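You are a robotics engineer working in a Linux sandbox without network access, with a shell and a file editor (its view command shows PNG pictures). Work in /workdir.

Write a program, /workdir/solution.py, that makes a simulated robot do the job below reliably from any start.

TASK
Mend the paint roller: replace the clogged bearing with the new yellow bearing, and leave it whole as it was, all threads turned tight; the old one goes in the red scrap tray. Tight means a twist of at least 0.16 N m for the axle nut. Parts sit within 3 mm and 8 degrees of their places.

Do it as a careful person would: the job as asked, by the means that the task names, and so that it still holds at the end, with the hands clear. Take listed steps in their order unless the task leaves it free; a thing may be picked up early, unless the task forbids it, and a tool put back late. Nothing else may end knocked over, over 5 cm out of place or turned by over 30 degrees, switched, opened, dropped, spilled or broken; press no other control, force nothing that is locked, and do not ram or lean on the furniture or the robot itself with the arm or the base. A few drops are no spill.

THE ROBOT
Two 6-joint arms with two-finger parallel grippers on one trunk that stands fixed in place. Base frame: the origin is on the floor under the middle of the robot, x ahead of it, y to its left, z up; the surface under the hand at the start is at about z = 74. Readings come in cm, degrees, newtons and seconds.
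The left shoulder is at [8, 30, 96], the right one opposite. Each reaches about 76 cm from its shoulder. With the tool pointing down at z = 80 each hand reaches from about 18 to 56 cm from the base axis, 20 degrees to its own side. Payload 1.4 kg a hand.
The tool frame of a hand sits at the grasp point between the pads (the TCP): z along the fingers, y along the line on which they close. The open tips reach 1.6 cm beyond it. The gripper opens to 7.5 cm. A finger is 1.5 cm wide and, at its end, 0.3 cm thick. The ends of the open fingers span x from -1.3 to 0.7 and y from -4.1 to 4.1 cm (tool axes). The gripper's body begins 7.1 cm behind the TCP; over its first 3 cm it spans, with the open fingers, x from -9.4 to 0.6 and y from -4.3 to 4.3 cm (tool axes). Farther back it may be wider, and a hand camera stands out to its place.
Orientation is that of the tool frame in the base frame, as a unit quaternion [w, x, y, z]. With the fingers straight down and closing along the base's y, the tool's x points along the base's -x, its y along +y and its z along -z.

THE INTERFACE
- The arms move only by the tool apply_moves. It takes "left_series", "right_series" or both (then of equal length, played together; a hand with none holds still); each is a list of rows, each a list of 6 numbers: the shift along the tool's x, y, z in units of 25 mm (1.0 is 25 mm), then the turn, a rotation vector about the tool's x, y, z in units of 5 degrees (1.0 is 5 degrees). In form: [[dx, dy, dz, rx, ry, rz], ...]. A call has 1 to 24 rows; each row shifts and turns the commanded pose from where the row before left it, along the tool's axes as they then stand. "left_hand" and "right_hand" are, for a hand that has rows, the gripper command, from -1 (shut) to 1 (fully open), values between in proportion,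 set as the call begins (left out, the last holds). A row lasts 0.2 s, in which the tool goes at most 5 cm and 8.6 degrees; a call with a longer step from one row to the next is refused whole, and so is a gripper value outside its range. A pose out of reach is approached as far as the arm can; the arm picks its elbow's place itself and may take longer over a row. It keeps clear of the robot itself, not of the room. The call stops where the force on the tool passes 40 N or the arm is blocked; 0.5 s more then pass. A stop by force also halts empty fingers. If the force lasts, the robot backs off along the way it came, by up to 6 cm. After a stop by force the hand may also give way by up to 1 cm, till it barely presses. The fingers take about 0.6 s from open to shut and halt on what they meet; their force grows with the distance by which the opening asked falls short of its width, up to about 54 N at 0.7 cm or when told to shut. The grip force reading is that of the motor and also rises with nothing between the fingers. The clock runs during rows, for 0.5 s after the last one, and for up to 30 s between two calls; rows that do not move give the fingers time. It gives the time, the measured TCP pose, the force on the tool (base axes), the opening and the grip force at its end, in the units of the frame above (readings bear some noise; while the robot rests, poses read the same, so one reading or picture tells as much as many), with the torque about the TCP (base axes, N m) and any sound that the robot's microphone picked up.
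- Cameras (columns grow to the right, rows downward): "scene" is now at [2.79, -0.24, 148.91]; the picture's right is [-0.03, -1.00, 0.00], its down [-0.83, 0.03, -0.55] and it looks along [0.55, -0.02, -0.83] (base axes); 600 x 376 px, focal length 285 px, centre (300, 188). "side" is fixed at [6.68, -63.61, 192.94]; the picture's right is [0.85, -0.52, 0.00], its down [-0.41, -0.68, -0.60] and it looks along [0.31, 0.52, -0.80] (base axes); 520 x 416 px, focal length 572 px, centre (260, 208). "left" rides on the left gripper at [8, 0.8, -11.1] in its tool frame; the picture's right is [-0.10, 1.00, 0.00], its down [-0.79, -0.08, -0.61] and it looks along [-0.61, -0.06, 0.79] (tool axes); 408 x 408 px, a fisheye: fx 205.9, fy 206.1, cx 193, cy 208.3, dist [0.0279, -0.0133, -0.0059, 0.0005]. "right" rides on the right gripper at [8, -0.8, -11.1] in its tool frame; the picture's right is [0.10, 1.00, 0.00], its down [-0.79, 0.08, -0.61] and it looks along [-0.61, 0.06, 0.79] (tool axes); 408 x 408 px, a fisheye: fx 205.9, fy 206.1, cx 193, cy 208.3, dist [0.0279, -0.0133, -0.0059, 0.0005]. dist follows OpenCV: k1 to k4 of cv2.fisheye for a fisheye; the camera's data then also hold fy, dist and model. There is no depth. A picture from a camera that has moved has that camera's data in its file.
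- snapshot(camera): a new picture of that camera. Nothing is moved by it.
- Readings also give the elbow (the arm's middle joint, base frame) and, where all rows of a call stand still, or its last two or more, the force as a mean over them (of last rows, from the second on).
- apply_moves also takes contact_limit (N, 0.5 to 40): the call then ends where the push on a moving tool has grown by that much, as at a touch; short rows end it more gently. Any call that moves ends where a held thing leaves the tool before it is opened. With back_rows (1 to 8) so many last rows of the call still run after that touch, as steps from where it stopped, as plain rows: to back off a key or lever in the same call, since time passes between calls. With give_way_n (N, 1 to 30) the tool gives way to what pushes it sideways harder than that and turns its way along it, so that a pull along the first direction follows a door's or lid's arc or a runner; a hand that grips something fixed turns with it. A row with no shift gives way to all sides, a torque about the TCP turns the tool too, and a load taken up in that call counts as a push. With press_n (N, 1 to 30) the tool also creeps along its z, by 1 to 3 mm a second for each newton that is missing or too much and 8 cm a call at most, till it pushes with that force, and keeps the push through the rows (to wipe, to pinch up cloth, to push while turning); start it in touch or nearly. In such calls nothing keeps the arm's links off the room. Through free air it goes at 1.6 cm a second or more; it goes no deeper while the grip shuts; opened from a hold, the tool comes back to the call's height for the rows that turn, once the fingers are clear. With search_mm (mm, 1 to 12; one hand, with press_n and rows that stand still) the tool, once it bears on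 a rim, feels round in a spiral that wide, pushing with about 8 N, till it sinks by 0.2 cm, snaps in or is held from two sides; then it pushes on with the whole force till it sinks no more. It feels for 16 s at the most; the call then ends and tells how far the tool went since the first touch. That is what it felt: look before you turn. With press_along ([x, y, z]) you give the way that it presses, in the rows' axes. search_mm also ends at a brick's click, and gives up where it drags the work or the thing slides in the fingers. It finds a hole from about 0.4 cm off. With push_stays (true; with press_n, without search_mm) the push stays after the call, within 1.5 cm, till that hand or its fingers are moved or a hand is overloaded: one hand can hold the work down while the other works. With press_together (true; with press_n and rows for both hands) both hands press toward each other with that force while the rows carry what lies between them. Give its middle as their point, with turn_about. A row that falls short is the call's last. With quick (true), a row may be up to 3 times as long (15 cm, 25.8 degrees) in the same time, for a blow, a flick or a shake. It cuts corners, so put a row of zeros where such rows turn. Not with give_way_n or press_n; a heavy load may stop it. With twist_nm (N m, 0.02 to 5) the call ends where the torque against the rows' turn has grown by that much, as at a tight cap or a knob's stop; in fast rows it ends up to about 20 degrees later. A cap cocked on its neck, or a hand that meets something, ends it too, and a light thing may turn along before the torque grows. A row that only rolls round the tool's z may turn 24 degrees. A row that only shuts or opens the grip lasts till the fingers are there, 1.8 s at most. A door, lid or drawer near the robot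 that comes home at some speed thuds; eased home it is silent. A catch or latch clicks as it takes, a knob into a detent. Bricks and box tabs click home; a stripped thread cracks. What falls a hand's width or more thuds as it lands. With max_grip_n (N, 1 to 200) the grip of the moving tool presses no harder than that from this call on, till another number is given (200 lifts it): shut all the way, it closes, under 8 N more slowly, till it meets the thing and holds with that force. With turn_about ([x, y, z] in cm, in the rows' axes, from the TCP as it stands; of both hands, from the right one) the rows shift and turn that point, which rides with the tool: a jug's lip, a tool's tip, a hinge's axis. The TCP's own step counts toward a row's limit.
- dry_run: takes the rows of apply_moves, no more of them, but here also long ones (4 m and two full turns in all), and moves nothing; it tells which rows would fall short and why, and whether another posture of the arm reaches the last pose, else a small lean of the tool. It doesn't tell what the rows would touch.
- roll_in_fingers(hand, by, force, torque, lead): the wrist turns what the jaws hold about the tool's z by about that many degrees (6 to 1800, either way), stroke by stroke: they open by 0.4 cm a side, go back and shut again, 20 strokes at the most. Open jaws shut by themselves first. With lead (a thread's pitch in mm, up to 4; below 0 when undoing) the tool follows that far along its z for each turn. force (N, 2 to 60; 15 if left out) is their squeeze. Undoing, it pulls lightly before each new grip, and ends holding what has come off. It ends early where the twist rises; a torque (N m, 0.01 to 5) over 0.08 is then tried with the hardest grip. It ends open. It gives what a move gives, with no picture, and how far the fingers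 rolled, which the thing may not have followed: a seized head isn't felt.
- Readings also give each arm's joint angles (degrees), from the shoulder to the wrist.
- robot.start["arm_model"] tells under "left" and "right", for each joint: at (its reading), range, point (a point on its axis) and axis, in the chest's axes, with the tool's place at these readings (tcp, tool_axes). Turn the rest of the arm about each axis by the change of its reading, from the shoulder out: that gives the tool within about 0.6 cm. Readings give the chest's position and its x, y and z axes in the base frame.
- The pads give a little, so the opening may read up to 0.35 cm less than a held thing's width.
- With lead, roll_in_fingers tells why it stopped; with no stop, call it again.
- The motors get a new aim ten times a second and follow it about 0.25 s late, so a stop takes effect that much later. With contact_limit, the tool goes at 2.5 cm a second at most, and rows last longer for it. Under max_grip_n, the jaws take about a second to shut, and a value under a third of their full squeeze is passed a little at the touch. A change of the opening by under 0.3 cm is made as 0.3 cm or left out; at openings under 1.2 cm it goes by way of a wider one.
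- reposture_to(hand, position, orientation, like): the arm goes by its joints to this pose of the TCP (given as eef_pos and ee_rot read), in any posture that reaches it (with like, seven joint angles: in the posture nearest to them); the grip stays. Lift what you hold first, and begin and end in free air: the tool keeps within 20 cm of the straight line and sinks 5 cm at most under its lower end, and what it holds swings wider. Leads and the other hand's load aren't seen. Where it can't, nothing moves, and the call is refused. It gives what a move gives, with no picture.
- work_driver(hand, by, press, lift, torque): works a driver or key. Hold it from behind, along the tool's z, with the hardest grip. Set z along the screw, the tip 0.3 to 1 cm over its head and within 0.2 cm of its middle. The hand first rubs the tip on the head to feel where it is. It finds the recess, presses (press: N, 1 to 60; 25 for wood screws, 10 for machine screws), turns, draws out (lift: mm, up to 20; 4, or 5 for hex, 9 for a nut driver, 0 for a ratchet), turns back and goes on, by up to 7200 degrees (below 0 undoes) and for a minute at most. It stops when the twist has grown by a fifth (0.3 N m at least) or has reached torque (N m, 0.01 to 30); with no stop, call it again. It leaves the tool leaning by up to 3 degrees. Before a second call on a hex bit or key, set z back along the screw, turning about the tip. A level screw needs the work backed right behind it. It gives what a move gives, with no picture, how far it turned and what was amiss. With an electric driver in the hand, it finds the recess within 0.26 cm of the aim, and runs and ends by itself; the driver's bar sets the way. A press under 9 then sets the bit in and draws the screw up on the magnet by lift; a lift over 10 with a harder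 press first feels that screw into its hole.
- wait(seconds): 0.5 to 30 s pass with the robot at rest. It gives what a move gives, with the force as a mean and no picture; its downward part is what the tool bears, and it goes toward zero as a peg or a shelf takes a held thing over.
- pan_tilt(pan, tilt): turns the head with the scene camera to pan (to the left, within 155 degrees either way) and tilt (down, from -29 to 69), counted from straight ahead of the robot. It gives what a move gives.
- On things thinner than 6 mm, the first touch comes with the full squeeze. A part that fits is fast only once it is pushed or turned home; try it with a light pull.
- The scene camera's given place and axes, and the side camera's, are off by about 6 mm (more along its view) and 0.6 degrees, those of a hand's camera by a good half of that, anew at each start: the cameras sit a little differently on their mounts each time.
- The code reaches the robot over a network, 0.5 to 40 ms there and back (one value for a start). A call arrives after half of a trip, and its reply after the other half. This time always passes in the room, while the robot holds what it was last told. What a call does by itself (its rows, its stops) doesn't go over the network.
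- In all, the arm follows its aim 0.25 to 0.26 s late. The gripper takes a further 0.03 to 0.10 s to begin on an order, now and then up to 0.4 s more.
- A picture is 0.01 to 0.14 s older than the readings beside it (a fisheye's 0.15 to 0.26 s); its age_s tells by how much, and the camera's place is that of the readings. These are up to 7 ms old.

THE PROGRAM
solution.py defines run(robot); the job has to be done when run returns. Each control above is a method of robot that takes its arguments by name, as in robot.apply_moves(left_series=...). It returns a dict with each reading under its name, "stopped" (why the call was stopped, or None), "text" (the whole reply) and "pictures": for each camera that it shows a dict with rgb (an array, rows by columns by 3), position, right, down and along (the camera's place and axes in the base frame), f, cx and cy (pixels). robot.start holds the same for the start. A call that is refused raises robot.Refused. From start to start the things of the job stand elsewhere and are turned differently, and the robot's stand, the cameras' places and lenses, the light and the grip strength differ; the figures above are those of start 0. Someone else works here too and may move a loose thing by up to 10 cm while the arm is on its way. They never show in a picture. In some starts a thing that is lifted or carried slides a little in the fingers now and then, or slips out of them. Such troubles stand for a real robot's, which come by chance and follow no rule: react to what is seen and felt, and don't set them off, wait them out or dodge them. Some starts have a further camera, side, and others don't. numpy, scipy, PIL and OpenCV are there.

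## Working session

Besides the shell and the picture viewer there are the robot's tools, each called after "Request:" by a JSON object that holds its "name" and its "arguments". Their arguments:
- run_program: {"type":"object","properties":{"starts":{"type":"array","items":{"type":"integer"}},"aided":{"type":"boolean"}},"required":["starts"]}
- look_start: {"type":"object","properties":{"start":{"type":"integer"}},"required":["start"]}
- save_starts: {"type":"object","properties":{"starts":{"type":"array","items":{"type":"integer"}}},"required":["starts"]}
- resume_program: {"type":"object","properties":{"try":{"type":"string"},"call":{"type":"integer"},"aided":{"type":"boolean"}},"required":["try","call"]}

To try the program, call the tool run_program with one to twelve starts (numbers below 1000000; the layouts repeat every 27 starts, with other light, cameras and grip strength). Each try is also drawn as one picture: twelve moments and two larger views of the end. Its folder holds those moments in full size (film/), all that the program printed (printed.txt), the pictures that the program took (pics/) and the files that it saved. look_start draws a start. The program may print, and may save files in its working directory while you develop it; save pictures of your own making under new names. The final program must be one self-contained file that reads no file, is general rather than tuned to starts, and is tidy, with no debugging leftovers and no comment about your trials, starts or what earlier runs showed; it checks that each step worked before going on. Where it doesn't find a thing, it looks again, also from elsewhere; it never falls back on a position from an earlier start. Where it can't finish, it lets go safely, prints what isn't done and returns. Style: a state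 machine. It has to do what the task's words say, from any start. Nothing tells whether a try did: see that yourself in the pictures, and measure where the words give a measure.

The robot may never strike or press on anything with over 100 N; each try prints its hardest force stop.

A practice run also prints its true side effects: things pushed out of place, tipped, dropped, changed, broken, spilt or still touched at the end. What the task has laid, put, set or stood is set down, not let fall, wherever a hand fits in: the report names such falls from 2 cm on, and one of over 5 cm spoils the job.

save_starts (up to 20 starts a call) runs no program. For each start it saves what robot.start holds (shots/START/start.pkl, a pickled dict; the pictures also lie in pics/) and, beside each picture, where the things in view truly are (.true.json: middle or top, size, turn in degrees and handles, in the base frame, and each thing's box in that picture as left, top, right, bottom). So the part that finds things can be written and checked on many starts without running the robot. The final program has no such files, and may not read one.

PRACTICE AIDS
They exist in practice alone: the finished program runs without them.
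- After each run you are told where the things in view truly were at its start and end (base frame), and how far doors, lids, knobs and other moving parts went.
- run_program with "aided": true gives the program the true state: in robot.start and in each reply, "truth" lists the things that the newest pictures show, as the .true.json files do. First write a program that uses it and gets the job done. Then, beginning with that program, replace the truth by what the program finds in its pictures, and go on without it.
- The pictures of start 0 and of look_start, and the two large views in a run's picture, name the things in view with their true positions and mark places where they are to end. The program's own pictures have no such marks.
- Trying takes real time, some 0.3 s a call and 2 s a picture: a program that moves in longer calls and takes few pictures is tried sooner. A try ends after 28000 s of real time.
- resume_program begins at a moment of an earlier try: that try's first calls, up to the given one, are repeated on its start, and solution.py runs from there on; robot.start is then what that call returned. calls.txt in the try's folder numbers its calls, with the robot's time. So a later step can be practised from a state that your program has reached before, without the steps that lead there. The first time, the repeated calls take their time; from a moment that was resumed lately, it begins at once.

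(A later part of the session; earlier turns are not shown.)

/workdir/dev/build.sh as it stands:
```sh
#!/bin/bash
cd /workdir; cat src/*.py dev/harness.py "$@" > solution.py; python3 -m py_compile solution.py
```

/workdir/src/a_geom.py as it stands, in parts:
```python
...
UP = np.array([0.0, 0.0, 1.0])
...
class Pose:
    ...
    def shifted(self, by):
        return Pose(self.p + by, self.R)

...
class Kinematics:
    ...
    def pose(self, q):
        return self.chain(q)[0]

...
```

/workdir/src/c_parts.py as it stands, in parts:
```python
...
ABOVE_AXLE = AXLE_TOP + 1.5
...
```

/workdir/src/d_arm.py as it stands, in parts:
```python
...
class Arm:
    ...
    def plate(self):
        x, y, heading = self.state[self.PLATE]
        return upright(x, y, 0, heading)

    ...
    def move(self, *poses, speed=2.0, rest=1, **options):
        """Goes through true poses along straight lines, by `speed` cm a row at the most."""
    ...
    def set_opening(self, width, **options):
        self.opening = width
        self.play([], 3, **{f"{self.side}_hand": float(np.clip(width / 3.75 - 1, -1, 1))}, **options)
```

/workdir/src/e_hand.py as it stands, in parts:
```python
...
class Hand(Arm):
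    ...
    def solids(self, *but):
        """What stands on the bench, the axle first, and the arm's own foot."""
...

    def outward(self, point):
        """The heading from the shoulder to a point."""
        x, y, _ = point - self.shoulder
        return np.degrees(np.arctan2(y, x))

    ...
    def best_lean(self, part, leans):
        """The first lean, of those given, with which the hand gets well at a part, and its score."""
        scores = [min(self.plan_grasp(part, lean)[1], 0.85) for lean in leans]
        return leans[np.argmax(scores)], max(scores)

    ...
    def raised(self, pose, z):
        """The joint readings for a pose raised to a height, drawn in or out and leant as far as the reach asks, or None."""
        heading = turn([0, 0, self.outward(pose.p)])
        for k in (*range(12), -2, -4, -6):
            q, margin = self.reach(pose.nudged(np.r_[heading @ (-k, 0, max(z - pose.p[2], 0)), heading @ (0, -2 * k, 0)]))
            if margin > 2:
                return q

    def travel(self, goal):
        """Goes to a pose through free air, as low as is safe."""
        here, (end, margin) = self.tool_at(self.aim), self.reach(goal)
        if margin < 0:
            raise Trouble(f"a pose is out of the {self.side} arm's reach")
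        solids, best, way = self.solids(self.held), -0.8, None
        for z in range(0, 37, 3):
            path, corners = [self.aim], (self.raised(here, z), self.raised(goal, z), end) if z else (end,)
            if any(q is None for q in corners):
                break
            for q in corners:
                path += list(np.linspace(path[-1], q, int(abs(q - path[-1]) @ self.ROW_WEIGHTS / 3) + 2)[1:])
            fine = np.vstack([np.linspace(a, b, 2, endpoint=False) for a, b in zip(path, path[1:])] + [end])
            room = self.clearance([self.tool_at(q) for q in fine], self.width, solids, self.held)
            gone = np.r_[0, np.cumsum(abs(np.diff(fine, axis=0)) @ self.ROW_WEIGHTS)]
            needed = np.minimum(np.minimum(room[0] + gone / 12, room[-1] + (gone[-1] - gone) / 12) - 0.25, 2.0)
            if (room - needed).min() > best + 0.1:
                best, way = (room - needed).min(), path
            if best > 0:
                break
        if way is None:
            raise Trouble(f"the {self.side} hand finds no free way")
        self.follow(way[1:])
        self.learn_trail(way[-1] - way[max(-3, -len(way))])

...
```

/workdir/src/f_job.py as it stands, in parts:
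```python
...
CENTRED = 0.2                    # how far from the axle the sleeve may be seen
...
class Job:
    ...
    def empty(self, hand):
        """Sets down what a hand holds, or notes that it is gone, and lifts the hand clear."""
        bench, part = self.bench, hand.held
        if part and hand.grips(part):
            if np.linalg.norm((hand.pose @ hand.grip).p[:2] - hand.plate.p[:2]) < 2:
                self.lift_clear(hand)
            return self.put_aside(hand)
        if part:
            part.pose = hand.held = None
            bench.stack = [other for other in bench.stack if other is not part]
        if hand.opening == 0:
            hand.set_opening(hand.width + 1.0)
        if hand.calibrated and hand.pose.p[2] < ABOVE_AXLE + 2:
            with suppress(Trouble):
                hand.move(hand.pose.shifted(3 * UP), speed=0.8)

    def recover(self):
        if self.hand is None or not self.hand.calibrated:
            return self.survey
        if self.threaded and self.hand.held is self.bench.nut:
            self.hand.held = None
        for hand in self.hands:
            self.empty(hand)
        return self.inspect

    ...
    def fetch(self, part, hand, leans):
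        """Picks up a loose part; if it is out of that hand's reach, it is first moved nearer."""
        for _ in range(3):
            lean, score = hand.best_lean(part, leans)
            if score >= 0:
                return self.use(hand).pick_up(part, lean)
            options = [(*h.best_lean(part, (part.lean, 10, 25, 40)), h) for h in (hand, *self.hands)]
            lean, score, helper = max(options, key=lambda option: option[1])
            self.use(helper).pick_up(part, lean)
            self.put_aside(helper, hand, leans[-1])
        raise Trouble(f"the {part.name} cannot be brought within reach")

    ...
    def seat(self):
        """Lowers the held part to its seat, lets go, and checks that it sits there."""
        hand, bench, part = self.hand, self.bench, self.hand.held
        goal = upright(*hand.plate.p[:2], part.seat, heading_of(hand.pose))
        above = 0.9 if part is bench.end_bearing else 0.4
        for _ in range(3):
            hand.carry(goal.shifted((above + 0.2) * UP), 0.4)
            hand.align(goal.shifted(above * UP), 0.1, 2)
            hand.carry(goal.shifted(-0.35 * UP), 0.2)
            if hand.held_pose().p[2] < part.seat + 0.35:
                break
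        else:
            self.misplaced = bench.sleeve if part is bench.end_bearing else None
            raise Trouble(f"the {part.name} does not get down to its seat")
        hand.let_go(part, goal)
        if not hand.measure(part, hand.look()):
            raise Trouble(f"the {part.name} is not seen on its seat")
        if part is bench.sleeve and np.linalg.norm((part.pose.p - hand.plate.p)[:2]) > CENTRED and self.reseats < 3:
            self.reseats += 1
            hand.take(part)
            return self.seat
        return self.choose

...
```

```bash
cd /workdir && cat dev/mock.py
```

```text
# mock.py START [fault ...]: runs the job's logic on ideal kinematics with a toy world (no pictures)
import sys,time,traceback
exec(open('/workdir/dev/lib.py').read())
def mock(n,faults=(),verbose=False):
    S=pickle.load(open(f'/workdir/shots/{n}/start.pkl','rb'))
    T={t['name']:t for f in sorted(glob.glob(f'/workdir/shots/{n}/pics/*.true.json')) for t in json.load(open(f))['things']}
    B=true_board({'truth':list(T.values())})
    W={p.name:upright(0,0,p.seat) for p in roller_parts()}; PT={p.name:p for p in roller_parts()}
    W['new bearing']=upright(*B.inv(T['new yellow bearing']['centre'])[:2],0) if 'new yellow bearing' in T else upright(2,-21,0)
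    class R:
        start=S; n=0; reply=dict(S); held={}; nut=0.0; on=True; lifts=0
        class Refused(Exception): pass
        K={s:Kinematics(S,s) for s in('left','right')}
        q={s:np.array(S[s+'_joint angles'])[REAL_JOINTS] for s in K}; c=dict(q); cmd={}
        def wait(s,**k): return s.reply
        pan_tilt=wait
        def snapshot(s,camera): return dict(pictures=S['pictures'])
        def apply_moves(s,**k):
            s.n+=1; side='left' if 'left_series' in k else 'right'; K=s.K[side]; r=s.reply=dict(s.reply); r['stopped']=None
            tool=B.inv@K.pose(s.q[side]); g=k.get(side+'_hand')
            if g is not None:
                if g>-1:
                    r[side+'_width']=(g+1)*3.75
                    if side in s.held:
                        nm,_=s.held.pop(side); p=W[nm].p
                        z=(14+min(s.nut,.87) if nm=='nut' else PT[nm].seat) if np.hypot(*p[:2])<1 else .4 if p[1]<-46 else 0
                        if p[2]-z>.8: print('  FELL',nm,p)
                        W[nm]=upright(*p[:2]*(z<1),z)
                elif side not in s.held:
                    r[side+'_width']=0.0
                    for nm,p in W.items():
                        d=tool(PAD)-p.p
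                        if abs(np.hypot(*d[:2])-PT[nm].wall)<.8 and abs(d[2]-PT[nm].pinch)<.55: s.held[side]=(nm,tool.inv@p); r[side+'_width']=PT[nm].width
            r[side+'_ft_torque']=[0,0,0]
            for row in k[side+'_series']:
                assert np.linalg.norm(row[:3])<=2.001 and np.linalg.norm(row[3:])<=8.6/5+1e-3
                s.cmd[side]=s.cmd.get(side,K.pose(s.q[side]))@Pose(np.array(row[:3])*2.5,turn(np.array(row[3:])*5))
                s.c[side]=K.solve(s.cmd[side],s.c[side])[0]; f=Arm.FRICTION*.9; s.q[side]=np.clip(s.q[side],s.c[side]-f,s.c[side]+f)
                new=B.inv@K.pose(s.q[side])
                if side in s.held:
                    nm,g=s.held[side]; was=W[nm].p[2]; W[nm]=new@g
                    if nm=='nut' and np.hypot(*W[nm].p[:2])<1 and W[nm].p[2]<15.8:
                        s.nut=min(s.nut+wrapped(heading_of(new)-heading_of(tool))*.15/360,.9)
                        if s.nut<.86: W[nm]=upright(0,0,14+max(s.nut,0))
                        if s.nut<0:
                            r[side+'_ft_torque']=[0,0,-s.nut*50]
                            if 'twist_nm' in k and -s.nut*50>.2: r['stopped']='torque grew'; s.cmd.pop(side); break
                    if was<PT[nm].seat*(np.hypot(*W[nm].p[:2])<1)+1.2<=W[nm].p[2]:
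                        s.lifts+=1
                        if f'drop{s.lifts}' in faults:
                            s.held.pop(side); p=W[nm].p; r[side+'_width']=0.0; r['stopped']='held thing left'; s.cmd.pop(side)
                            W[nm]=upright(0,0,14.87 if nm=='nut' else PT[nm].seat) if np.hypot(*p[:2])<1 else upright(p[0]+1,p[1]-1,0); break
                tool=new
            P=K.pose(s.q[side]); x,y,z,w=Rotation.from_matrix(P.R).as_quat(); a=np.zeros(7); a[REAL_JOINTS]=s.q[side]
            r[side+'_eef_pos']=P.p; r[side+'_ee_rot']=[w,x,y,z]; r[side+'_joint angles']=a
            return r
    class V: pass
    def take_view(self,solids):
        v=V(); v.tool=self.pose; v.pose=v.tool@self.mount; v.agreement=.9; return v
    def fit(self,view,guess,spread,solids=(),pivot=0):
        t=W[self.name]; ok=np.linalg.norm(t.p-guess.p)<.5+3*max(spread[:3]); return (Pose(t.p,turn(np.cross(guess.R[:,2],t.R[:,2])*57.3)@guess.R) if ok else guess),.9*ok,.9*ok
    Arm.take_view=take_view; Arm.calibrate_mount=lambda s:True; Part.fit=fit; Part.likely_places=lambda s,v,so:[W[s.name].p]
    G=globals(); G['find_board']=lambda *a:B; G['find_tray']=lambda *a:upright(8,-51.5,0); Job.tray_is_there=lambda s,h:True
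    def settle(self,pose,within=0,height=0,tip=Pose(),tries=0):
        q=self.joints_for(pose@tip.inv)[0]; self.play([q]); r.q[self.side]=q; self.play([],1); self.aim=self.read_joints(); return np.zeros(6)
    Arm.settle=settle
    r=R(); job=Job(r); log=[]
    for name in('set_down','approach'):
        for h in job.hands:
            def wrap(f=getattr(h,name),name=name,h=h):
                def g(*a,**k):
                    if name=='set_down': log.append(f'{h.side[0]}:{h.held.name[:3]}>{a[0][0]:.0f},{a[0][1]:.0f}')
                    elif f'move_{a[0].name[:3]}' in faults and a[0] not in job.bench.stack: faults.remove(f'move_{a[0].name[:3]}'); W[a[0].name]=W[a[0].name].shifted([5,-6,0])
                    return f(*a,**k)
                return g
            setattr(h,name,wrap())
    t=time.time()
    try: job.run()
    except Exception: traceback.print_exc()
    print(n,job.hand.side,r.n,'calls %.0fs'%(time.time()-t),' '.join(log),'|',' '.join('%.1f'%p.p[2] for p in W.values()))
for a in sys.argv[1].split(','): mock(int(a),list(sys.argv[2:]))
```

```bash
cd /workdir && python3 - <<'E'
import re
p='src/e_hand.py'; s=open(p).read()
old=s[s.index("        solids, best, way = self.solids(self.held), -0.8, None"):s.index("            fine = np.vstack([np.linspace(a, b, 2")]
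new='''        solids, best, way = self.solids(self.held), -0.8, None
        up, down = [self.aim], [end]
        for z in range(0, 37, 3):
            up += [self.raised(here, z)] if z > here.p[2] + 0.5 else []
            down += [self.raised(goal, z)] if z > goal.p[2] + 0.5 else []
            if up[-1] is None or down[-1] is None:
                break
            path = up[:1]
            for q in up[1:] + down[::-1]:
                path += list(np.linspace(path[-1], q, int(abs(q - path[-1]) @ self.ROW_WEIGHTS / 3) + 2)[1:])
'''
s=s.replace(old,new)
s=s.replace("heading @ (-k, 0, max(z - pose.p[2], 0))","heading @ (-k, 0, z - pose.p[2])")
open(p,'w').write(s)
p='src/f_job.py'; s=open(p).read()
old=s[s.index("        if hand.opening == 0:\n            hand.set_opening(hand.width + 1.0)"):s.index("    def recover(self):")]
new='''        if hand.opening == 0:
            hand.set_opening(max(hand.width + 1.0, part.opening if part else 0))
        below = ABOVE_AXLE + 2 - hand.pose.p[2]
        if hand.calibrated and below > 0:
            with suppress(Trouble):
                hand.move(hand.pose.shifted((below if hand.from_axle(hand.pose) < 3.5 else 3) * UP), speed=0.8)

'''
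s=s.replace(old,new)
s=s.replace("            if np.linalg.norm((hand.pose @ hand.grip).p[:2] - hand.plate.p[:2]) < 2:","            if hand.from_axle(hand.pose @ hand.grip) < 2:")
s=s.replace("np.linalg.norm((part.pose.p - hand.plate.p)[:2]) > CENTRED","hand.from_axle(part.pose) > CENTRED")
s=s.replace("h.best_lean(part, (part.lean, 10, 25, 40))","h.best_lean(part, (part.lean,) if part.wall else (part.lean, 10, 25, 40))")
open(p,'w').write(s)
p='src/e_hand.py'; s=open(p).read()
s=s.replace('''    def outward(self, point):''','''    def from_axle(self, pose):
        return np.linalg.norm((pose.p - self.plate.p)[:2])

    def outward(self, point):''')
open(p,'w').write(s)
E
(python3 dev/mock.py 12 drop3 > /tmp/m1.txt 2>&1; python3 dev/mock.py 12 drop4 >> /tmp/m1.txt 2>&1; python3 dev/mock.py 12 drop5 >> /tmp/m1.txt 2>&1;  python3 dev/mock.py 12 drop6 >> /tmp/m1.txt 2>&1; python3 dev/mock.py 12 drop2 >> /tmp/m1.txt 2>&1) & python3 dev/mock.py 16,21,25,13,0 > /tmp/m2.txt 2>&1; wait; cut -c1-200 /tmp/m1.txt /tmp/m2.txt
```

```text
Trouble: the right arm was stopped: held thing left.
Done: the roller is whole with its new bearing, the nut is tight, and the clogged bearing is in the tray.
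12 right 490 calls 18s r:nut>-5,-11 r:end>13,-14 r:sle>15,-23 r:clo>4,-14 r:clo>8,-52 | 0.4 3.0 3.5 12.9 14.0
Trouble: the right arm was stopped: held thing left.
Done: the roller is whole with its new bearing, the nut is tight, and the clogged bearing is in the tray.
12 right 490 calls 19s r:nut>-5,-11 r:end>13,-14 r:sle>15,-23 r:clo>4,-14 r:clo>8,-52 | 0.4 3.0 3.5 12.9 14.0
Trouble: the right arm was stopped: held thing left.
Done: the roller is whole with its new bearing, the nut is tight, and the clogged bearing is in the tray.
12 right 491 calls 18s r:nut>-5,-11 r:end>13,-14 r:sle>15,-23 r:clo>4,-14 r:clo>8,-52 | 0.4 3.0 3.5 12.9 14.0
Trouble: the right arm was stopped: held thing left.
Done: the roller is whole with its new bearing, the nut is tight, and the clogged bearing is in the tray.
12 right 495 calls 18s r:nut>-5,-11 r:end>13,-14 r:sle>15,-23 r:clo>4,-14 r:clo>8,-52 | 0.4 3.0 3.5 12.9 14.0
Trouble: the right arm was stopped: held thing left.
Done: the roller is whole with its new bearing, the nut is tight, and the clogged bearing is in the tray.
12 right 489 calls 18s r:nut>-5,-11 r:end>13,-14 r:sle>15,-23 r:clo>4,-14 r:clo>8,-52 | 0.4 3.0 3.5 12.9 14.0
Done: the roller is whole with its new bearing, the nut is tight, and the clogged bearing is in the tray.
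16 left 468 calls 18s l:nut>2,-12 l:end>-5,-8 l:sle>8,-8 l:clo>-4,-15 r:clo>8,-52 | 0.4 3.0 3.5 12.9 14.0
Done: the roller is whole with its new bearing, the nut is tight, and the clogged bearing is in the tray.
21 left 471 calls 19s l:nut>3,-8 l:end>0,-18 l:sle>-4,-10 l:clo>-4,-26 r:clo>8,-52 | 0.4 3.0 3.5 12.9 14.0
Done: the roller is whole with its new bearing, the nut is tight, and the clogged bearing is in the tray.
25 left 468 calls 18s l:nut>2,-12 l:end>-5,-8 l:sle>8,-8 l:clo>-4,-15 r:clo>8,-52 | 0.4 3.0 3.5 12.9 14.0
Done: the roller is whole with its new bearing, the nut is tight, and the clogged bearing is in the tray.
13 right 470 calls 18s r:nut>3,-21 r:end>9,-16 r:sle>15,-9 r:clo>1,-14 r:clo>8,-52 | 0.4 3.0 3.5 12.9 14.0
Done: the roller is whole with its new bearing, the nut is tight, and the clogged bearing is in the tray.
0 left 471 calls 16s l:nut>5,-14 l:end>-3,-13 l:sle>11,-9 l:clo>-4,-26 r:clo>8,-52 | 0.4 3.0 3.5 12.9 14.0
```

```bash
cd /workdir && dev/build.sh && cp -r src old/src_026
```

```text
(no output)
```

Request:
{"name": "run_program", "arguments": {"starts": [16,17,18,19,20,21,22,23,24,25,26,39], "aided": true}}

```text
start 16: the program ran to its end; ended at 58 s after 40 calls; force stops 0; side effects: none; picture: runs/026_start16/film.png
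truly, at the start (base frame, cm): new yellow bearing middle [48.0, -2.5, 75.7], turned 119.0 degrees; short roller sleeve middle [48.0, 18.0, 83.3], turned -90.0 degrees; black end bearing middle [48.0, 18.0, 88.3], turned -90.0 degrees; axle nut middle [48.0, 18.0, 89.7], turned -90.0 degrees; clogged bearing middle [48.0, 18.0, 78.7], turned -90.0 degrees; roller scrap top [56.0, -33.5, 75.3], turned -90.0 degrees; red scrap tray middle [56.0, -33.5, 76.0], turned -90.0 degrees; clamped roller frame middle [55.7, 18.0, 82.6], turned -90.0 degrees; roller work board middle [57.0, -8.0, 74.4], turned -90.0 degrees; wax pot middle [79.7, 27.0, 77.1], turned -90.0 degrees; green touch-up pot middle [79.7, 19.0, 77.5], turned -90.0 degrees
truly, at the end (base frame, cm): new yellow bearing middle [48.0, -2.5, 75.7], turned 119.0 degrees; short roller sleeve middle [48.0, 18.0, 83.3], turned -90.0 degrees; black end bearing middle [48.0, 18.0, 88.3], turned -90.0 degrees; axle nut middle [48.0, 18.0, 89.7], turned -90.0 degrees; roller scrap top [56.0, -33.5, 75.3], turned -90.0 degrees; clamped roller frame middle [55.7, 18.0, 82.6], turned -90.0 degrees; roller work board middle [57.0, -8.0, 74.4], turned -90.0 degrees; green touch-up pot middle [79.7, 19.0, 77.5], turned -90.0 degrees; wax pot middle [79.7, 27.0, 77.1], turned -90.0 degrees; red scrap tray middle [56.0, -33.5, 76.0], turned -90.0 degrees; orange touch-up pot middle [89.7, 19.0, 77.5], turned -90.0 degrees

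start 17: the program ran to its end; ended at 55 s after 38 calls; force stops 0; side effects: none; picture: runs/026_start17/film.png
truly, at the start (base frame, cm): new yellow bearing middle [33.7, 7.9, 75.7], turned -143.0 degrees; short roller sleeve middle [38.0, 23.0, 83.3], turned -90.0 degrees; black end bearing middle [38.0, 23.0, 88.3], turned -90.0 degrees; axle nut middle [38.0, 23.0, 89.7], turned -90.0 degrees; clogged bearing middle [38.0, 23.0, 78.7], turned -90.0 degrees; roller scrap top [46.0, -28.5, 75.3], turned -90.0 degrees; red scrap tray middle [46.0, -28.5, 76.0], turned -90.0 degrees; clamped roller frame middle [45.7, 23.0, 82.6], turned -90.0 degrees; roller work board middle [47.0, -3.0, 74.4], turned -90.0 degrees; wax pot middle [69.7, 32.0, 77.1], turned -90.0 degrees; green touch-up pot middle [69.7, 24.0, 77.5], turned -90.0 degrees; blue touch-up pot middle [79.7, 32.0, 77.5], turned -90.0 degrees; orange touch-up pot middle [79.7, 24.0, 77.5], turned -90.0 degrees; touch-up goods board middle [79.7, 28.0, 74.4], turned -90.0 degrees
truly, at the end (base frame, cm): new yellow bearing middle [33.7, 7.9, 75.7], turned -143.0 degrees; short roller sleeve middle [38.0, 23.0, 83.3], turned -90.0 degrees; black end bearing middle [38.0, 23.0, 88.3], turned -90.0 degrees; axle nut middle [38.0, 23.0, 89.7], turned -90.0 degrees; roller scrap top [46.0, -28.5, 75.3], turned -90.0 degrees; clamped roller frame middle [45.7, 23.0, 82.6], turned -90.0 degrees; roller work board middle [47.0, -3.0, 74.4], turned -90.0 degrees; red scrap tray middle [46.0, -28.5, 76.0], turned -90.0 degrees; green touch-up pot middle [69.7, 24.0, 77.5], turned -90.0 degrees; wax pot middle [69.7, 32.0, 77.1], turned -90.0 degrees; orange touch-up pot middle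 [79.7, 24.0, 77.5], turned -90.0 degrees; blue touch-up pot middle [79.7, 32.0, 77.5], turned -90.0 degrees

start 18: the program ran to its end; ended at 56 s after 38 calls; force stops 0; side effects: none; picture: runs/026_start18/film.png
truly, at the start (base frame, cm): new yellow bearing middle [43.1, 8.5, 75.7], turned -60.0 degrees; short roller sleeve middle [48.0, 28.0, 83.3], turned -90.0 degrees; black end bearing middle [48.0, 28.0, 88.3], turned -90.0 degrees; axle nut middle [48.0, 28.0, 89.7], turned -90.0 degrees; clogged bearing middle [48.0, 28.0, 78.7], turned -90.0 degrees; roller scrap top [56.0, -23.5, 75.3], turned -90.0 degrees; red scrap tray middle [56.0, -23.5, 76.0], turned -90.0 degrees; roller work board middle [57.0, 2.0, 74.4], turned -90.0 degrees
truly, at the end (base frame, cm): new yellow bearing middle [43.1, 8.5, 75.7], turned -60.0 degrees; short roller sleeve middle [48.0, 28.0, 83.3], turned -90.0 degrees; black end bearing middle [48.0, 28.0, 88.3], turned -90.0 degrees; axle nut middle [48.0, 28.0, 89.7], turned -90.0 degrees; roller scrap top [56.0, -23.5, 75.3], turned -90.0 degrees; clamped roller frame middle [55.7, 28.0, 82.6], turned -90.0 degrees; roller work board middle [57.0, 2.0, 74.4], turned -90.0 degrees; green touch-up pot middle [79.7, 29.0, 77.5], turned -90.0 degrees; wax pot middle [79.7, 37.0, 77.1], turned -90.0 degrees; red scrap tray middle [56.0, -23.5, 76.0], turned -90.0 degrees; orange touch-up pot middle [89.7, 29.0, 77.5], turned -90.0 degrees; blue touch-up pot middle [89.7, 37.0, 77.5], turned -90.0 degrees; touch-up goods board middle [89.7, 33.0, 74.4], turned -90.0 degrees

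start 19: the program ran to its end; ended at 57 s after 38 calls; force stops 0; side effects: none; picture: runs/026_start19/film.png
truly, at the start (base frame, cm): new yellow bearing middle [48.7, 10.9, 75.7], turned 167.0 degrees; short roller sleeve middle [48.0, 28.0, 83.3], turned -90.0 degrees; black end bearing middle [48.0, 28.0, 88.3], turned -90.0 degrees; axle nut middle [48.0, 28.0, 89.7], turned -90.0 degrees; clogged bearing middle [48.0, 28.0, 78.7], turned -90.0 degrees; roller scrap top [56.0, -23.5, 75.3], turned -90.0 degrees; red scrap tray middle [56.0, -23.5, 76.0], turned -90.0 degrees; roller work board middle [57.0, 2.0, 74.4], turned -90.0 degrees
truly, at the end (base frame, cm): new yellow bearing middle [48.7, 10.9, 75.7], turned 167.0 degrees; short roller sleeve middle [48.0, 28.0, 83.3], turned -90.0 degrees; black end bearing middle [48.0, 28.0, 88.3], turned -90.0 degrees; axle nut middle [48.0, 28.0, 89.7], turned -90.0 degrees; roller scrap top [56.0, -23.5, 75.3], turned -90.0 degrees; clamped roller frame middle [55.7, 28.0, 82.6], turned -90.0 degrees; roller work board middle [57.0, 2.0, 74.4], turned -90.0 degrees; green touch-up pot middle [79.7, 29.0, 77.5], turned -90.0 degrees; wax pot middle [79.7, 37.0, 77.1], turned -90.0 degrees; red scrap tray middle [56.0, -23.5, 76.0], turned -90.0 degrees; orange touch-up pot middle [89.7, 29.0, 77.5], turned -90.0 degrees

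start 20: the program ran to its end; ended at 52 s after 36 calls; force stops 0; side effects: none; picture: runs/026_start20/film.png
truly, at the start (base frame, cm): new yellow bearing middle [41.7, 10.7, 75.7], turned 93.0 degrees; short roller sleeve middle [48.0, 23.0, 83.3], turned -90.0 degrees; black end bearing middle [48.0, 23.0, 88.3], turned -90.0 degrees; axle nut middle [48.0, 23.0, 89.7], turned -90.0 degrees; clogged bearing middle [48.0, 23.0, 78.7], turned -90.0 degrees; roller scrap top [56.0, -28.5, 75.3], turned -90.0 degrees; red scrap tray middle [56.0, -28.5, 76.0], turned -90.0 degrees; clamped roller frame middle [55.7, 23.0, 82.6], turned -90.0 degrees; roller work board middle [57.0, -3.0, 74.4], turned -90.0 degrees; wax pot middle [79.7, 32.0, 77.1], turned -90.0 degrees; green touch-up pot middle [79.7, 24.0, 77.5], turned -90.0 degrees
truly, at the end (base frame, cm): new yellow bearing middle [41.7, 10.7, 75.7], turned 93.0 degrees; short roller sleeve middle [48.0, 23.0, 83.3], turned -90.0 degrees; black end bearing middle [48.0, 23.0, 88.3], turned -90.0 degrees; axle nut middle [48.0, 23.0, 89.7], turned -90.0 degrees; roller scrap top [56.0, -28.5, 75.3], turned -90.0 degrees; clamped roller frame middle [55.7, 23.0, 82.6], turned -90.0 degrees; roller work board middle [57.0, -3.0, 74.4], turned -90.0 degrees; green touch-up pot middle [79.7, 24.0, 77.5], turned -90.0 degrees; wax pot middle [79.7, 32.0, 77.1], turned -90.0 degrees; red scrap tray middle [56.0, -28.5, 76.0], turned -90.0 degrees; orange touch-up pot middle [89.7, 24.0, 77.5], turned -90.0 degrees

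start 21: the program ran to its end; ended at 56 s after 38 calls; force stops 0; side effects: none; picture: runs/026_start21/film.png
truly, at the start (base frame, cm): new yellow bearing middle [54.1, 5.5, 75.7], turned -114.0 degrees; short roller sleeve middle [48.0, 18.0, 83.3], turned -90.0 degrees; black end bearing middle [48.0, 18.0, 88.3], turned -90.0 degrees; axle nut middle [48.0, 18.0, 89.7], turned -90.0 degrees; clogged bearing middle [48.0, 18.0, 78.7], turned -90.0 degrees; roller scrap top [56.0, -33.5, 75.3], turned -90.0 degrees; red scrap tray middle [56.0, -33.5, 76.0], turned -90.0 degrees; clamped roller frame middle [55.7, 18.0, 82.6], turned -90.0 degrees; roller work board middle [57.0, -8.0, 74.4], turned -90.0 degrees; wax pot middle [79.7, 27.0, 77.1], turned -90.0 degrees; green touch-up pot middle [79.7, 19.0, 77.5], turned -90.0 degrees
truly, at the end (base frame, cm): new yellow bearing middle [54.1, 5.5, 75.7], turned -114.0 degrees; short roller sleeve middle [48.0, 18.0, 83.3], turned -90.0 degrees; black end bearing middle [48.0, 18.0, 88.3], turned -90.0 degrees; axle nut middle [48.0, 18.0, 89.7], turned -90.0 degrees; roller scrap top [56.0, -33.5, 75.3], turned -90.0 degrees; clamped roller frame middle [55.7, 18.0, 82.6], turned -90.0 degrees; roller work board middle [57.0, -8.0, 74.4], turned -90.0 degrees; green touch-up pot middle [79.7, 19.0, 77.5], turned -90.0 degrees; wax pot middle [79.7, 27.0, 77.1], turned -90.0 degrees; red scrap tray middle [56.0, -33.5, 76.0], turned -90.0 degrees; orange touch-up pot middle [89.7, 19.0, 77.5], turned -90.0 degrees; blue touch-up pot middle [89.7, 27.0, 77.5], turned -90.0 degrees

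start 22: the program ran to its end; ended at 56 s after 38 calls; force stops 0; side effects: none; picture: runs/026_start22/film.png
truly, at the start (base frame, cm): new yellow bearing middle [43.1, 14.4, 75.7], turned -36.0 degrees; short roller sleeve middle [43.0, 33.0, 83.3], turned -90.0 degrees; black end bearing middle [43.0, 33.0, 88.3], turned -90.0 degrees; axle nut middle [43.0, 33.0, 89.7], turned -90.0 degrees; clogged bearing middle [43.0, 33.0, 78.7], turned -90.0 degrees; roller scrap top [51.0, -18.5, 75.3], turned -90.0 degrees; red scrap tray middle [51.0, -18.5, 76.0], turned -90.0 degrees; roller work board middle [52.0, 7.0, 74.4], turned -90.0 degrees; clamped roller frame middle [50.7, 33.0, 82.6], turned -90.0 degrees
truly, at the end (base frame, cm): new yellow bearing middle [43.1, 14.4, 75.7], turned -36.0 degrees; short roller sleeve middle [43.0, 33.0, 83.3], turned -90.0 degrees; black end bearing middle [43.0, 33.0, 88.3], turned -90.0 degrees; axle nut middle [43.0, 33.0, 89.7], turned -90.0 degrees; roller scrap top [51.0, -18.5, 75.3], turned -90.0 degrees; clamped roller frame middle [50.7, 33.0, 82.6], turned -90.0 degrees; roller work board middle [52.0, 7.0, 74.4], turned -90.0 degrees; green touch-up pot middle [74.7, 34.0, 77.5], turned -90.0 degrees; wax pot middle [74.7, 42.0, 77.1], turned -90.0 degrees; red scrap tray middle [51.0, -18.5, 76.0], turned -90.0 degrees; orange touch-up pot middle [84.7, 34.0, 77.5], turned -90.0 degrees; blue touch-up pot middle [84.7, 42.0, 77.5], turned -90.0 degrees

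start 23: the program ran to its end; ended at 53 s after 37 calls; force stops 0; side effects: none; picture: runs/026_start23/film.png
truly, at the start (base frame, cm): new yellow bearing middle [51.9, 3.9, 75.7], turned 60.0 degrees; short roller sleeve middle [48.0, 23.0, 83.3], turned -90.0 degrees; black end bearing middle [48.0, 23.0, 88.3], turned -90.0 degrees; axle nut middle [48.0, 23.0, 89.7], turned -90.0 degrees; clogged bearing middle [48.0, 23.0, 78.7], turned -90.0 degrees; roller scrap top [56.0, -28.5, 75.3], turned -90.0 degrees; red scrap tray middle [56.0, -28.5, 76.0], turned -90.0 degrees; clamped roller frame middle [55.7, 23.0, 82.6], turned -90.0 degrees; roller work board middle [57.0, -3.0, 74.4], turned -90.0 degrees; wax pot middle [79.7, 32.0, 77.1], turned -90.0 degrees; green touch-up pot middle [79.7, 24.0, 77.5], turned -90.0 degrees
truly, at the end (base frame, cm): new yellow bearing middle [51.9, 3.9, 75.7], turned 60.0 degrees; short roller sleeve middle [48.0, 23.0, 83.3], turned -90.0 degrees; black end bearing middle [48.0, 23.0, 88.3], turned -90.0 degrees; axle nut middle [48.0, 23.0, 89.7], turned -90.0 degrees; roller scrap top [56.0, -28.5, 75.3], turned -90.0 degrees; clamped roller frame middle [55.7, 23.0, 82.6], turned -90.0 degrees; roller work board middle [57.0, -3.0, 74.4], turned -90.0 degrees; green touch-up pot middle [79.7, 24.0, 77.5], turned -90.0 degrees; wax pot middle [79.7, 32.0, 77.1], turned -90.0 degrees; red scrap tray middle [56.0, -28.5, 76.0], turned -90.0 degrees; orange touch-up pot middle [89.7, 24.0, 77.5], turned -90.0 degrees; blue touch-up pot middle [89.7, 32.0, 77.5], turned -90.0 degrees

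start 24: the program ran to its end; ended at 56 s after 38 calls; force stops 0; side effects: none; picture: runs/026_start24/film.png
truly, at the start (base frame, cm): new yellow bearing middle [50.2, 6.3, 75.7], turned -93.0 degrees; short roller sleeve middle [48.0, 28.0, 83.3], turned -90.0 degrees; black end bearing middle [48.0, 28.0, 88.3], turned -90.0 degrees; axle nut middle [48.0, 28.0, 89.7], turned -90.0 degrees; clogged bearing middle [48.0, 28.0, 78.7], turned -90.0 degrees; roller scrap top [56.0, -23.5, 75.3], turned -90.0 degrees; red scrap tray middle [56.0, -23.5, 76.0], turned -90.0 degrees; roller work board middle [57.0, 2.0, 74.4], turned -90.0 degrees
truly, at the end (base frame, cm): new yellow bearing middle [50.2, 6.3, 75.7], turned -93.0 degrees; short roller sleeve middle [48.0, 28.0, 83.3], turned -90.0 degrees; black end bearing middle [48.0, 28.0, 88.3], turned -90.0 degrees; axle nut middle [48.0, 28.0, 89.7], turned -90.0 degrees; roller scrap top [56.0, -23.5, 75.3], turned -90.0 degrees; clamped roller frame middle [55.7, 28.0, 82.6], turned -90.0 degrees; roller work board middle [57.0, 2.0, 74.4], turned -90.0 degrees; green touch-up pot middle [79.7, 29.0, 77.5], turned -90.0 degrees; wax pot middle [79.7, 37.0, 77.1], turned -90.0 degrees; red scrap tray middle [56.0, -23.5, 76.0], turned -90.0 degrees; orange touch-up pot middle [89.7, 29.0, 77.5], turned -90.0 degrees; blue touch-up pot middle [89.7, 37.0, 77.5], turned -90.0 degrees

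start 25: the program ran to its end; ended at 55 s after 39 calls; force stops 0; side effects: none; picture: runs/026_start25/film.png
truly, at the start (base frame, cm): new yellow bearing middle [45.2, -4.6, 75.7], turned 104.0 degrees; short roller sleeve middle [48.0, 18.0, 83.3], turned -90.0 degrees; black end bearing middle [48.0, 18.0, 88.3], turned -90.0 degrees; axle nut middle [48.0, 18.0, 89.7], turned -90.0 degrees; clogged bearing middle [48.0, 18.0, 78.7], turned -90.0 degrees; roller scrap top [56.0, -33.5, 75.3], turned -90.0 degrees; red scrap tray middle [56.0, -33.5, 76.0], turned -90.0 degrees; clamped roller frame middle [55.7, 18.0, 82.6], turned -90.0 degrees; roller work board middle [57.0, -8.0, 74.4], turned -90.0 degrees; wax pot middle [79.7, 27.0, 77.1], turned -90.0 degrees; green touch-up pot middle [79.7, 19.0, 77.5], turned -90.0 degrees
truly, at the end (base frame, cm): new yellow bearing middle [45.2, -4.6, 75.7], turned 104.0 degrees; short roller sleeve middle [48.0, 18.0, 83.3], turned -90.0 degrees; black end bearing middle [48.0, 18.0, 88.3], turned -90.0 degrees; axle nut middle [48.0, 18.0, 89.7], turned -90.0 degrees; roller scrap top [56.0, -33.5, 75.3], turned -90.0 degrees; clamped roller frame middle [55.7, 18.0, 82.6], turned -90.0 degrees; roller work board middle [57.0, -8.0, 74.4], turned -90.0 degrees; green touch-up pot middle [79.7, 19.0, 77.5], turned -90.0 degrees; wax pot middle [79.7, 27.0, 77.1], turned -90.0 degrees; red scrap tray middle [56.0, -33.5, 76.0], turned -90.0 degrees; orange touch-up pot middle [89.7, 19.0, 77.5], turned -90.0 degrees; blue touch-up pot middle [89.7, 27.0, 77.5], turned -90.0 degrees

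start 26: the program ran to its end; ended at 55 s after 38 calls; force stops 0; side effects: none; picture: runs/026_start26/film.png
truly, at the start (base frame, cm): new yellow bearing middle [53.9, 5.4, 75.7], turned 112.0 degrees; short roller sleeve middle [48.0, 23.0, 83.3], turned -90.0 degrees; black end bearing middle [48.0, 23.0, 88.3], turned -90.0 degrees; axle nut middle [48.0, 23.0, 89.7], turned -90.0 degrees; clogged bearing middle [48.0, 23.0, 78.7], turned -90.0 degrees; roller scrap top [56.0, -28.5, 75.3], turned -90.0 degrees; red scrap tray middle [56.0, -28.5, 76.0], turned -90.0 degrees; clamped roller frame middle [55.7, 23.0, 82.6], turned -90.0 degrees; roller work board middle [57.0, -3.0, 74.4], turned -90.0 degrees; wax pot middle [79.7, 32.0, 77.1], turned -90.0 degrees; green touch-up pot middle [79.7, 24.0, 77.5], turned -90.0 degrees
truly, at the end (base frame, cm): new yellow bearing middle [53.9, 5.4, 75.7], turned 112.0 degrees; short roller sleeve middle [48.0, 23.0, 83.3], turned -90.0 degrees; black end bearing middle [48.0, 23.0, 88.3], turned -90.0 degrees; axle nut middle [48.0, 23.0, 89.7], turned -90.0 degrees; roller scrap top [56.0, -28.5, 75.3], turned -90.0 degrees; clamped roller frame middle [55.7, 23.0, 82.6], turned -90.0 degrees; roller work board middle [57.0, -3.0, 74.4], turned -90.0 degrees; green touch-up pot middle [79.7, 24.0, 77.5], turned -90.0 degrees; wax pot middle [79.7, 32.0, 77.1], turned -90.0 degrees; red scrap tray middle [56.0, -28.5, 76.0], turned -90.0 degrees; orange touch-up pot middle [89.7, 24.0, 77.5], turned -90.0 degrees; blue touch-up pot middle [89.7, 32.0, 77.5], turned -90.0 degrees

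start 39: the program ran to its end; ended at 61 s after 40 calls; force stops 0; side effects: none; picture: runs/026_start39/film.png
truly, at the start (base frame, cm): new yellow bearing middle [27.6, -20.5, 75.7], turned -169.0 degrees; short roller sleeve middle [43.1, -10.6, 83.3], turned -135.0 degrees; black end bearing middle [43.1, -10.6, 88.3], turned -135.0 degrees; axle nut middle [43.1, -10.6, 89.7], turned -135.0 degrees; clogged bearing middle [43.1, -10.6, 78.7], turned -135.0 degrees; roller scrap top [12.4, -52.7, 75.3], turned -135.0 degrees; roller work board middle [31.1, -35.4, 74.4], turned -135.0 degrees; clamped roller frame middle [48.6, -16.1, 82.6], turned -135.0 degrees; green touch-up pot middle [66.3, -32.3, 77.5], turned -135.0 degrees; wax pot middle [71.9, -26.7, 77.1], turned -135.0 degrees; roller leaflet middle [51.7, -62.2, 87.3], turned -131.0 degrees; orange touch-up pot middle [73.3, -39.4, 77.5], turned -135.0 degrees; red scrap tray middle [12.4, -52.7, 76.0], turned -135.0 degrees; touch-up goods board middle [76.2, -36.6, 74.4], turned -135.0 degrees; blue touch-up pot middle [79.0, -33.7, 77.5], turned -135.0 degrees; filler stick middle [80.4, -46.5, 79.3], turned -135.0 degrees
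truly, at the end (base frame, cm): new yellow bearing middle [27.6, -20.5, 75.7], turned -169.0 degrees; short roller sleeve middle [43.1, -10.6, 83.3], turned -135.0 degrees; black end bearing middle [43.1, -10.6, 88.3], turned -135.0 degrees; axle nut middle [43.1, -10.6, 89.7], turned -135.0 degrees; clogged bearing middle [43.1, -10.6, 78.7], turned -135.0 degrees; roller scrap top [12.4, -52.7, 75.3], turned -135.0 degrees; clamped roller frame middle [48.6, -16.1, 82.6], turned -135.0 degrees; roller work board middle [31.1, -35.4, 74.4], turned -135.0 degrees; green touch-up pot middle [66.3, -32.3, 77.5], turned -135.0 degrees; wax pot middle [71.9, -26.7, 77.1], turned -135.0 degrees; orange touch-up pot middle [73.3, -39.4, 77.5], turned -135.0 degrees; blue touch-up pot middle [79.0, -33.7, 77.5], turned -135.0 degrees
```

```bash
cd /workdir; cut -c1-200 runs/026_start16/out.txt | tail -50; for d in runs/026*; do tail -3 $d/out.txt | head -2| cut -c1-150; done
```

```text
[7]  park
[7]  calibrate [0. 0. 0.]
[8]   travel [-7.71  2.09 21.25]
[13]   travel [-7.71  2.09 21.25]
[16]   travel [-7.71  2.09 21.25]
[19]   travel [-7.71  2.09 21.25]
[22]   travel [-7.71  2.09 21.25]
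[25]    state [-0.24  0.41  0.5   1.11  1.15 -0.89] mount [-0.05  0.13 -0.02 -0.07 -0.08 -0.01]
[25] search
[25]  park
[25]  travel [-10.9   -5.82  21.25]
[28]      fit new bearing [  0.1  -20.57  -0.  ] tilt 0.1 moved [ 0.6  -0.57 -0.  ] agree 0.83 col 0.94 | err [ 0.1  -0.07  0.05] tilt 0 foot 0.0
[28]      fit new bearing [-12.96  -6.43  -0.9 ] tilt 0.0 moved [1.54 0.07 0.  ] agree 0.17 col 0.41 | err [-12.96  14.07  -0.85] tilt 0 foot 0.0
[28]      fit new bearing [-16.62 -59.42  -0.88] tilt 0.0 moved [-0.12 -1.42  0.02] agree 0.39 col 0.37 | err [-16.62 -38.93  -0.83] tilt 0 foot 0.0
[28] unscrew
[28]  approach nut
[29]   travel [-0.15  0.04 18.64]
[32]      fit nut [-0.06  0.04 14.01] tilt 0.0 moved [-0.04  0.02  0.01] agree 0.86 col 1.00 | err [-0.06  0.04 -0.04] tilt 0 foot 14.0
[36]      fit nut [-0.09  0.03 14.01] tilt 0.1 moved [-0.06  0.    0.01] agree 0.84 col 0.78 | err [-0.09  0.03 -0.04] tilt 0 foot 14.0
[40]       settle 3 calls [ 0.03 -0.01  0.32] -> [0.06 0.07 0.02] 0.4 deg
[40] Traceback (most recent call last):
    return bound(*args, **kwds)
numpy._core._exceptions._UFuncOutputCastingError: Cannot cast ufunc 'multiply' output from dtype('float64') to dtype('bool') with casting rule 'same_kind'

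During handling of the above exception, another exception occurred:

Traceback (most recent call last):
  File "solution.py", line 1839, in run
    Job(robot).run()
    ~~~~~~~~~~~~~~^^
  File "solution.py", line 1302, in run
    state = state()
  File "solution.py", line 1778, in g
    try: return f(self,*a,**k)
                ~^^^^^^^^^^^^^
  File "solution.py", line 1544, in unscrew
    hand.approach(nut)
    ~~~~~~~~~~~~~^^^^^
  File "solution.py", line 1802, in g
    r=f(self,*a,**k); print('    =',name,np.round(r,2) if r is not None else r); return r
                                         ~~~~~~~~^^^^^
numpy._core._exceptions._UFuncOutputCastingError: Cannot cast ufunc 'multiply' output from dtype('float64') to dtype('bool') with casting rule 'same_kind'

    result = getattr(arr, method)(*args, **kwds)
numpy._core._exceptions._UFuncOutputCastingError: Cannot cast ufunc 'multiply' output from dtype('float64') to dtype('bool') with casting rule 'same_k
    result = getattr(arr, method)(*args, **kwds)
numpy._core._exceptions._UFuncOutputCastingError: Cannot cast ufunc 'multiply' output from dtype('float64') to dtype('bool') with casting rule 'same_k
    result = getattr(arr, method)(*args, **kwds)
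numpy._core._exceptions._UFuncOutputCastingError: Cannot cast ufunc 'multiply' output from dtype('float64') to dtype('bool') with casting rule 'same_k
    result = getattr(arr, method)(*args, **kwds)
numpy._core._exceptions._UFuncOutputCastingError: Cannot cast ufunc 'multiply' output from dtype('float64') to dtype('bool') with casting rule 'same_k
    result = getattr(arr, method)(*args, **kwds)
numpy._core._exceptions._UFuncOutputCastingError: Cannot cast ufunc 'multiply' output from dtype('float64') to dtype('bool') with casting rule 'same_k
    result = getattr(arr, method)(*args, **kwds)
numpy._core._exceptions._UFuncOutputCastingError: Cannot cast ufunc 'multiply' output from dtype('float64') to dtype('bool') with casting rule 'same_k
    result = getattr(arr, method)(*args, **kwds)
numpy._core._exceptions._UFuncOutputCastingError: Cannot cast ufunc 'multiply' output from dtype('float64') to dtype('bool') with casting rule 'same_k
    result = getattr(arr, method)(*args, **kwds)
numpy._core._exceptions._UFuncOutputCastingError: Cannot cast ufunc 'multiply' output from dtype('float64') to dtype('bool') with casting rule 'same_k
    result = getattr(arr, method)(*args, **kwds)
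numpy._core._exceptions._UFuncOutputCastingError: Cannot cast ufunc 'multiply' output from dtype('float64') to dtype('bool') with casting rule 'same_k
    result = getattr(arr, method)(*args, **kwds)
numpy._core._exceptions._UFuncOutputCastingError: Cannot cast ufunc 'multiply' output from dtype('float64') to dtype('bool') with casting rule 'same_k
    result = getattr(arr, method)(*args, **kwds)
numpy._core._exceptions._UFuncOutputCastingError: Cannot cast ufunc 'multiply' output from dtype('float64') to dtype('bool') with casting rule 'same_k
    result = getattr(arr, method)(*args, **kwds)
numpy._core._exceptions._UFuncOutputCastingError: Cannot cast ufunc 'multiply' output from dtype('float64') to dtype('bool') with casting rule 'same_k
```

```bash
cd /workdir && sed -i "s/print('    =',name,np.round(r,2) if r is not None else r); return r/print('    =',name,np.round(r,2) if isinstance(r,(float,np.ndarray)) else r); return r/" dev/harness.py && sed "s#^def mock(n#import os; os.chdir('/tmp'); exec(open('/workdir/dev/harness.py').read())\ndef mock(n#" dev/mock.py > /tmp/mockh.py && python3 /tmp/mockh.py 16 drop4; tail -8 /tmp/out.txt | cut -c1-200; grep -c . /tmp/out.txt; grep -A8 Traceback /tmp/out.txt | head -20; dev/build.sh
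```

```text
[483]     after carry part [  8.07 -51.51   0.27] lag [ 0.   0.8  0.8 -0.6  0.   0. ] F [-0.3, -0.5, 0.6] T [0, 0, 0] w 2.4 0.0
[483]   let_go clogged bearing [  8.07 -51.51   0.4 ]
[485] finish
[485]  park
[485]  park
[485]   travel [-16.07 -66.18  22.52]
[487] Done: the roller is whole with its new bearing, the nut is tight, and the clogged bearing is in the tray.
[487] 16 left 484 calls 20s l:nut>2,-12 l:end>-5,-8 l:sle>8,-8 l:clo>-4,-15 r:clo>8,-52 | 0.4 3.0 3.5 12.9 14.0
292
```

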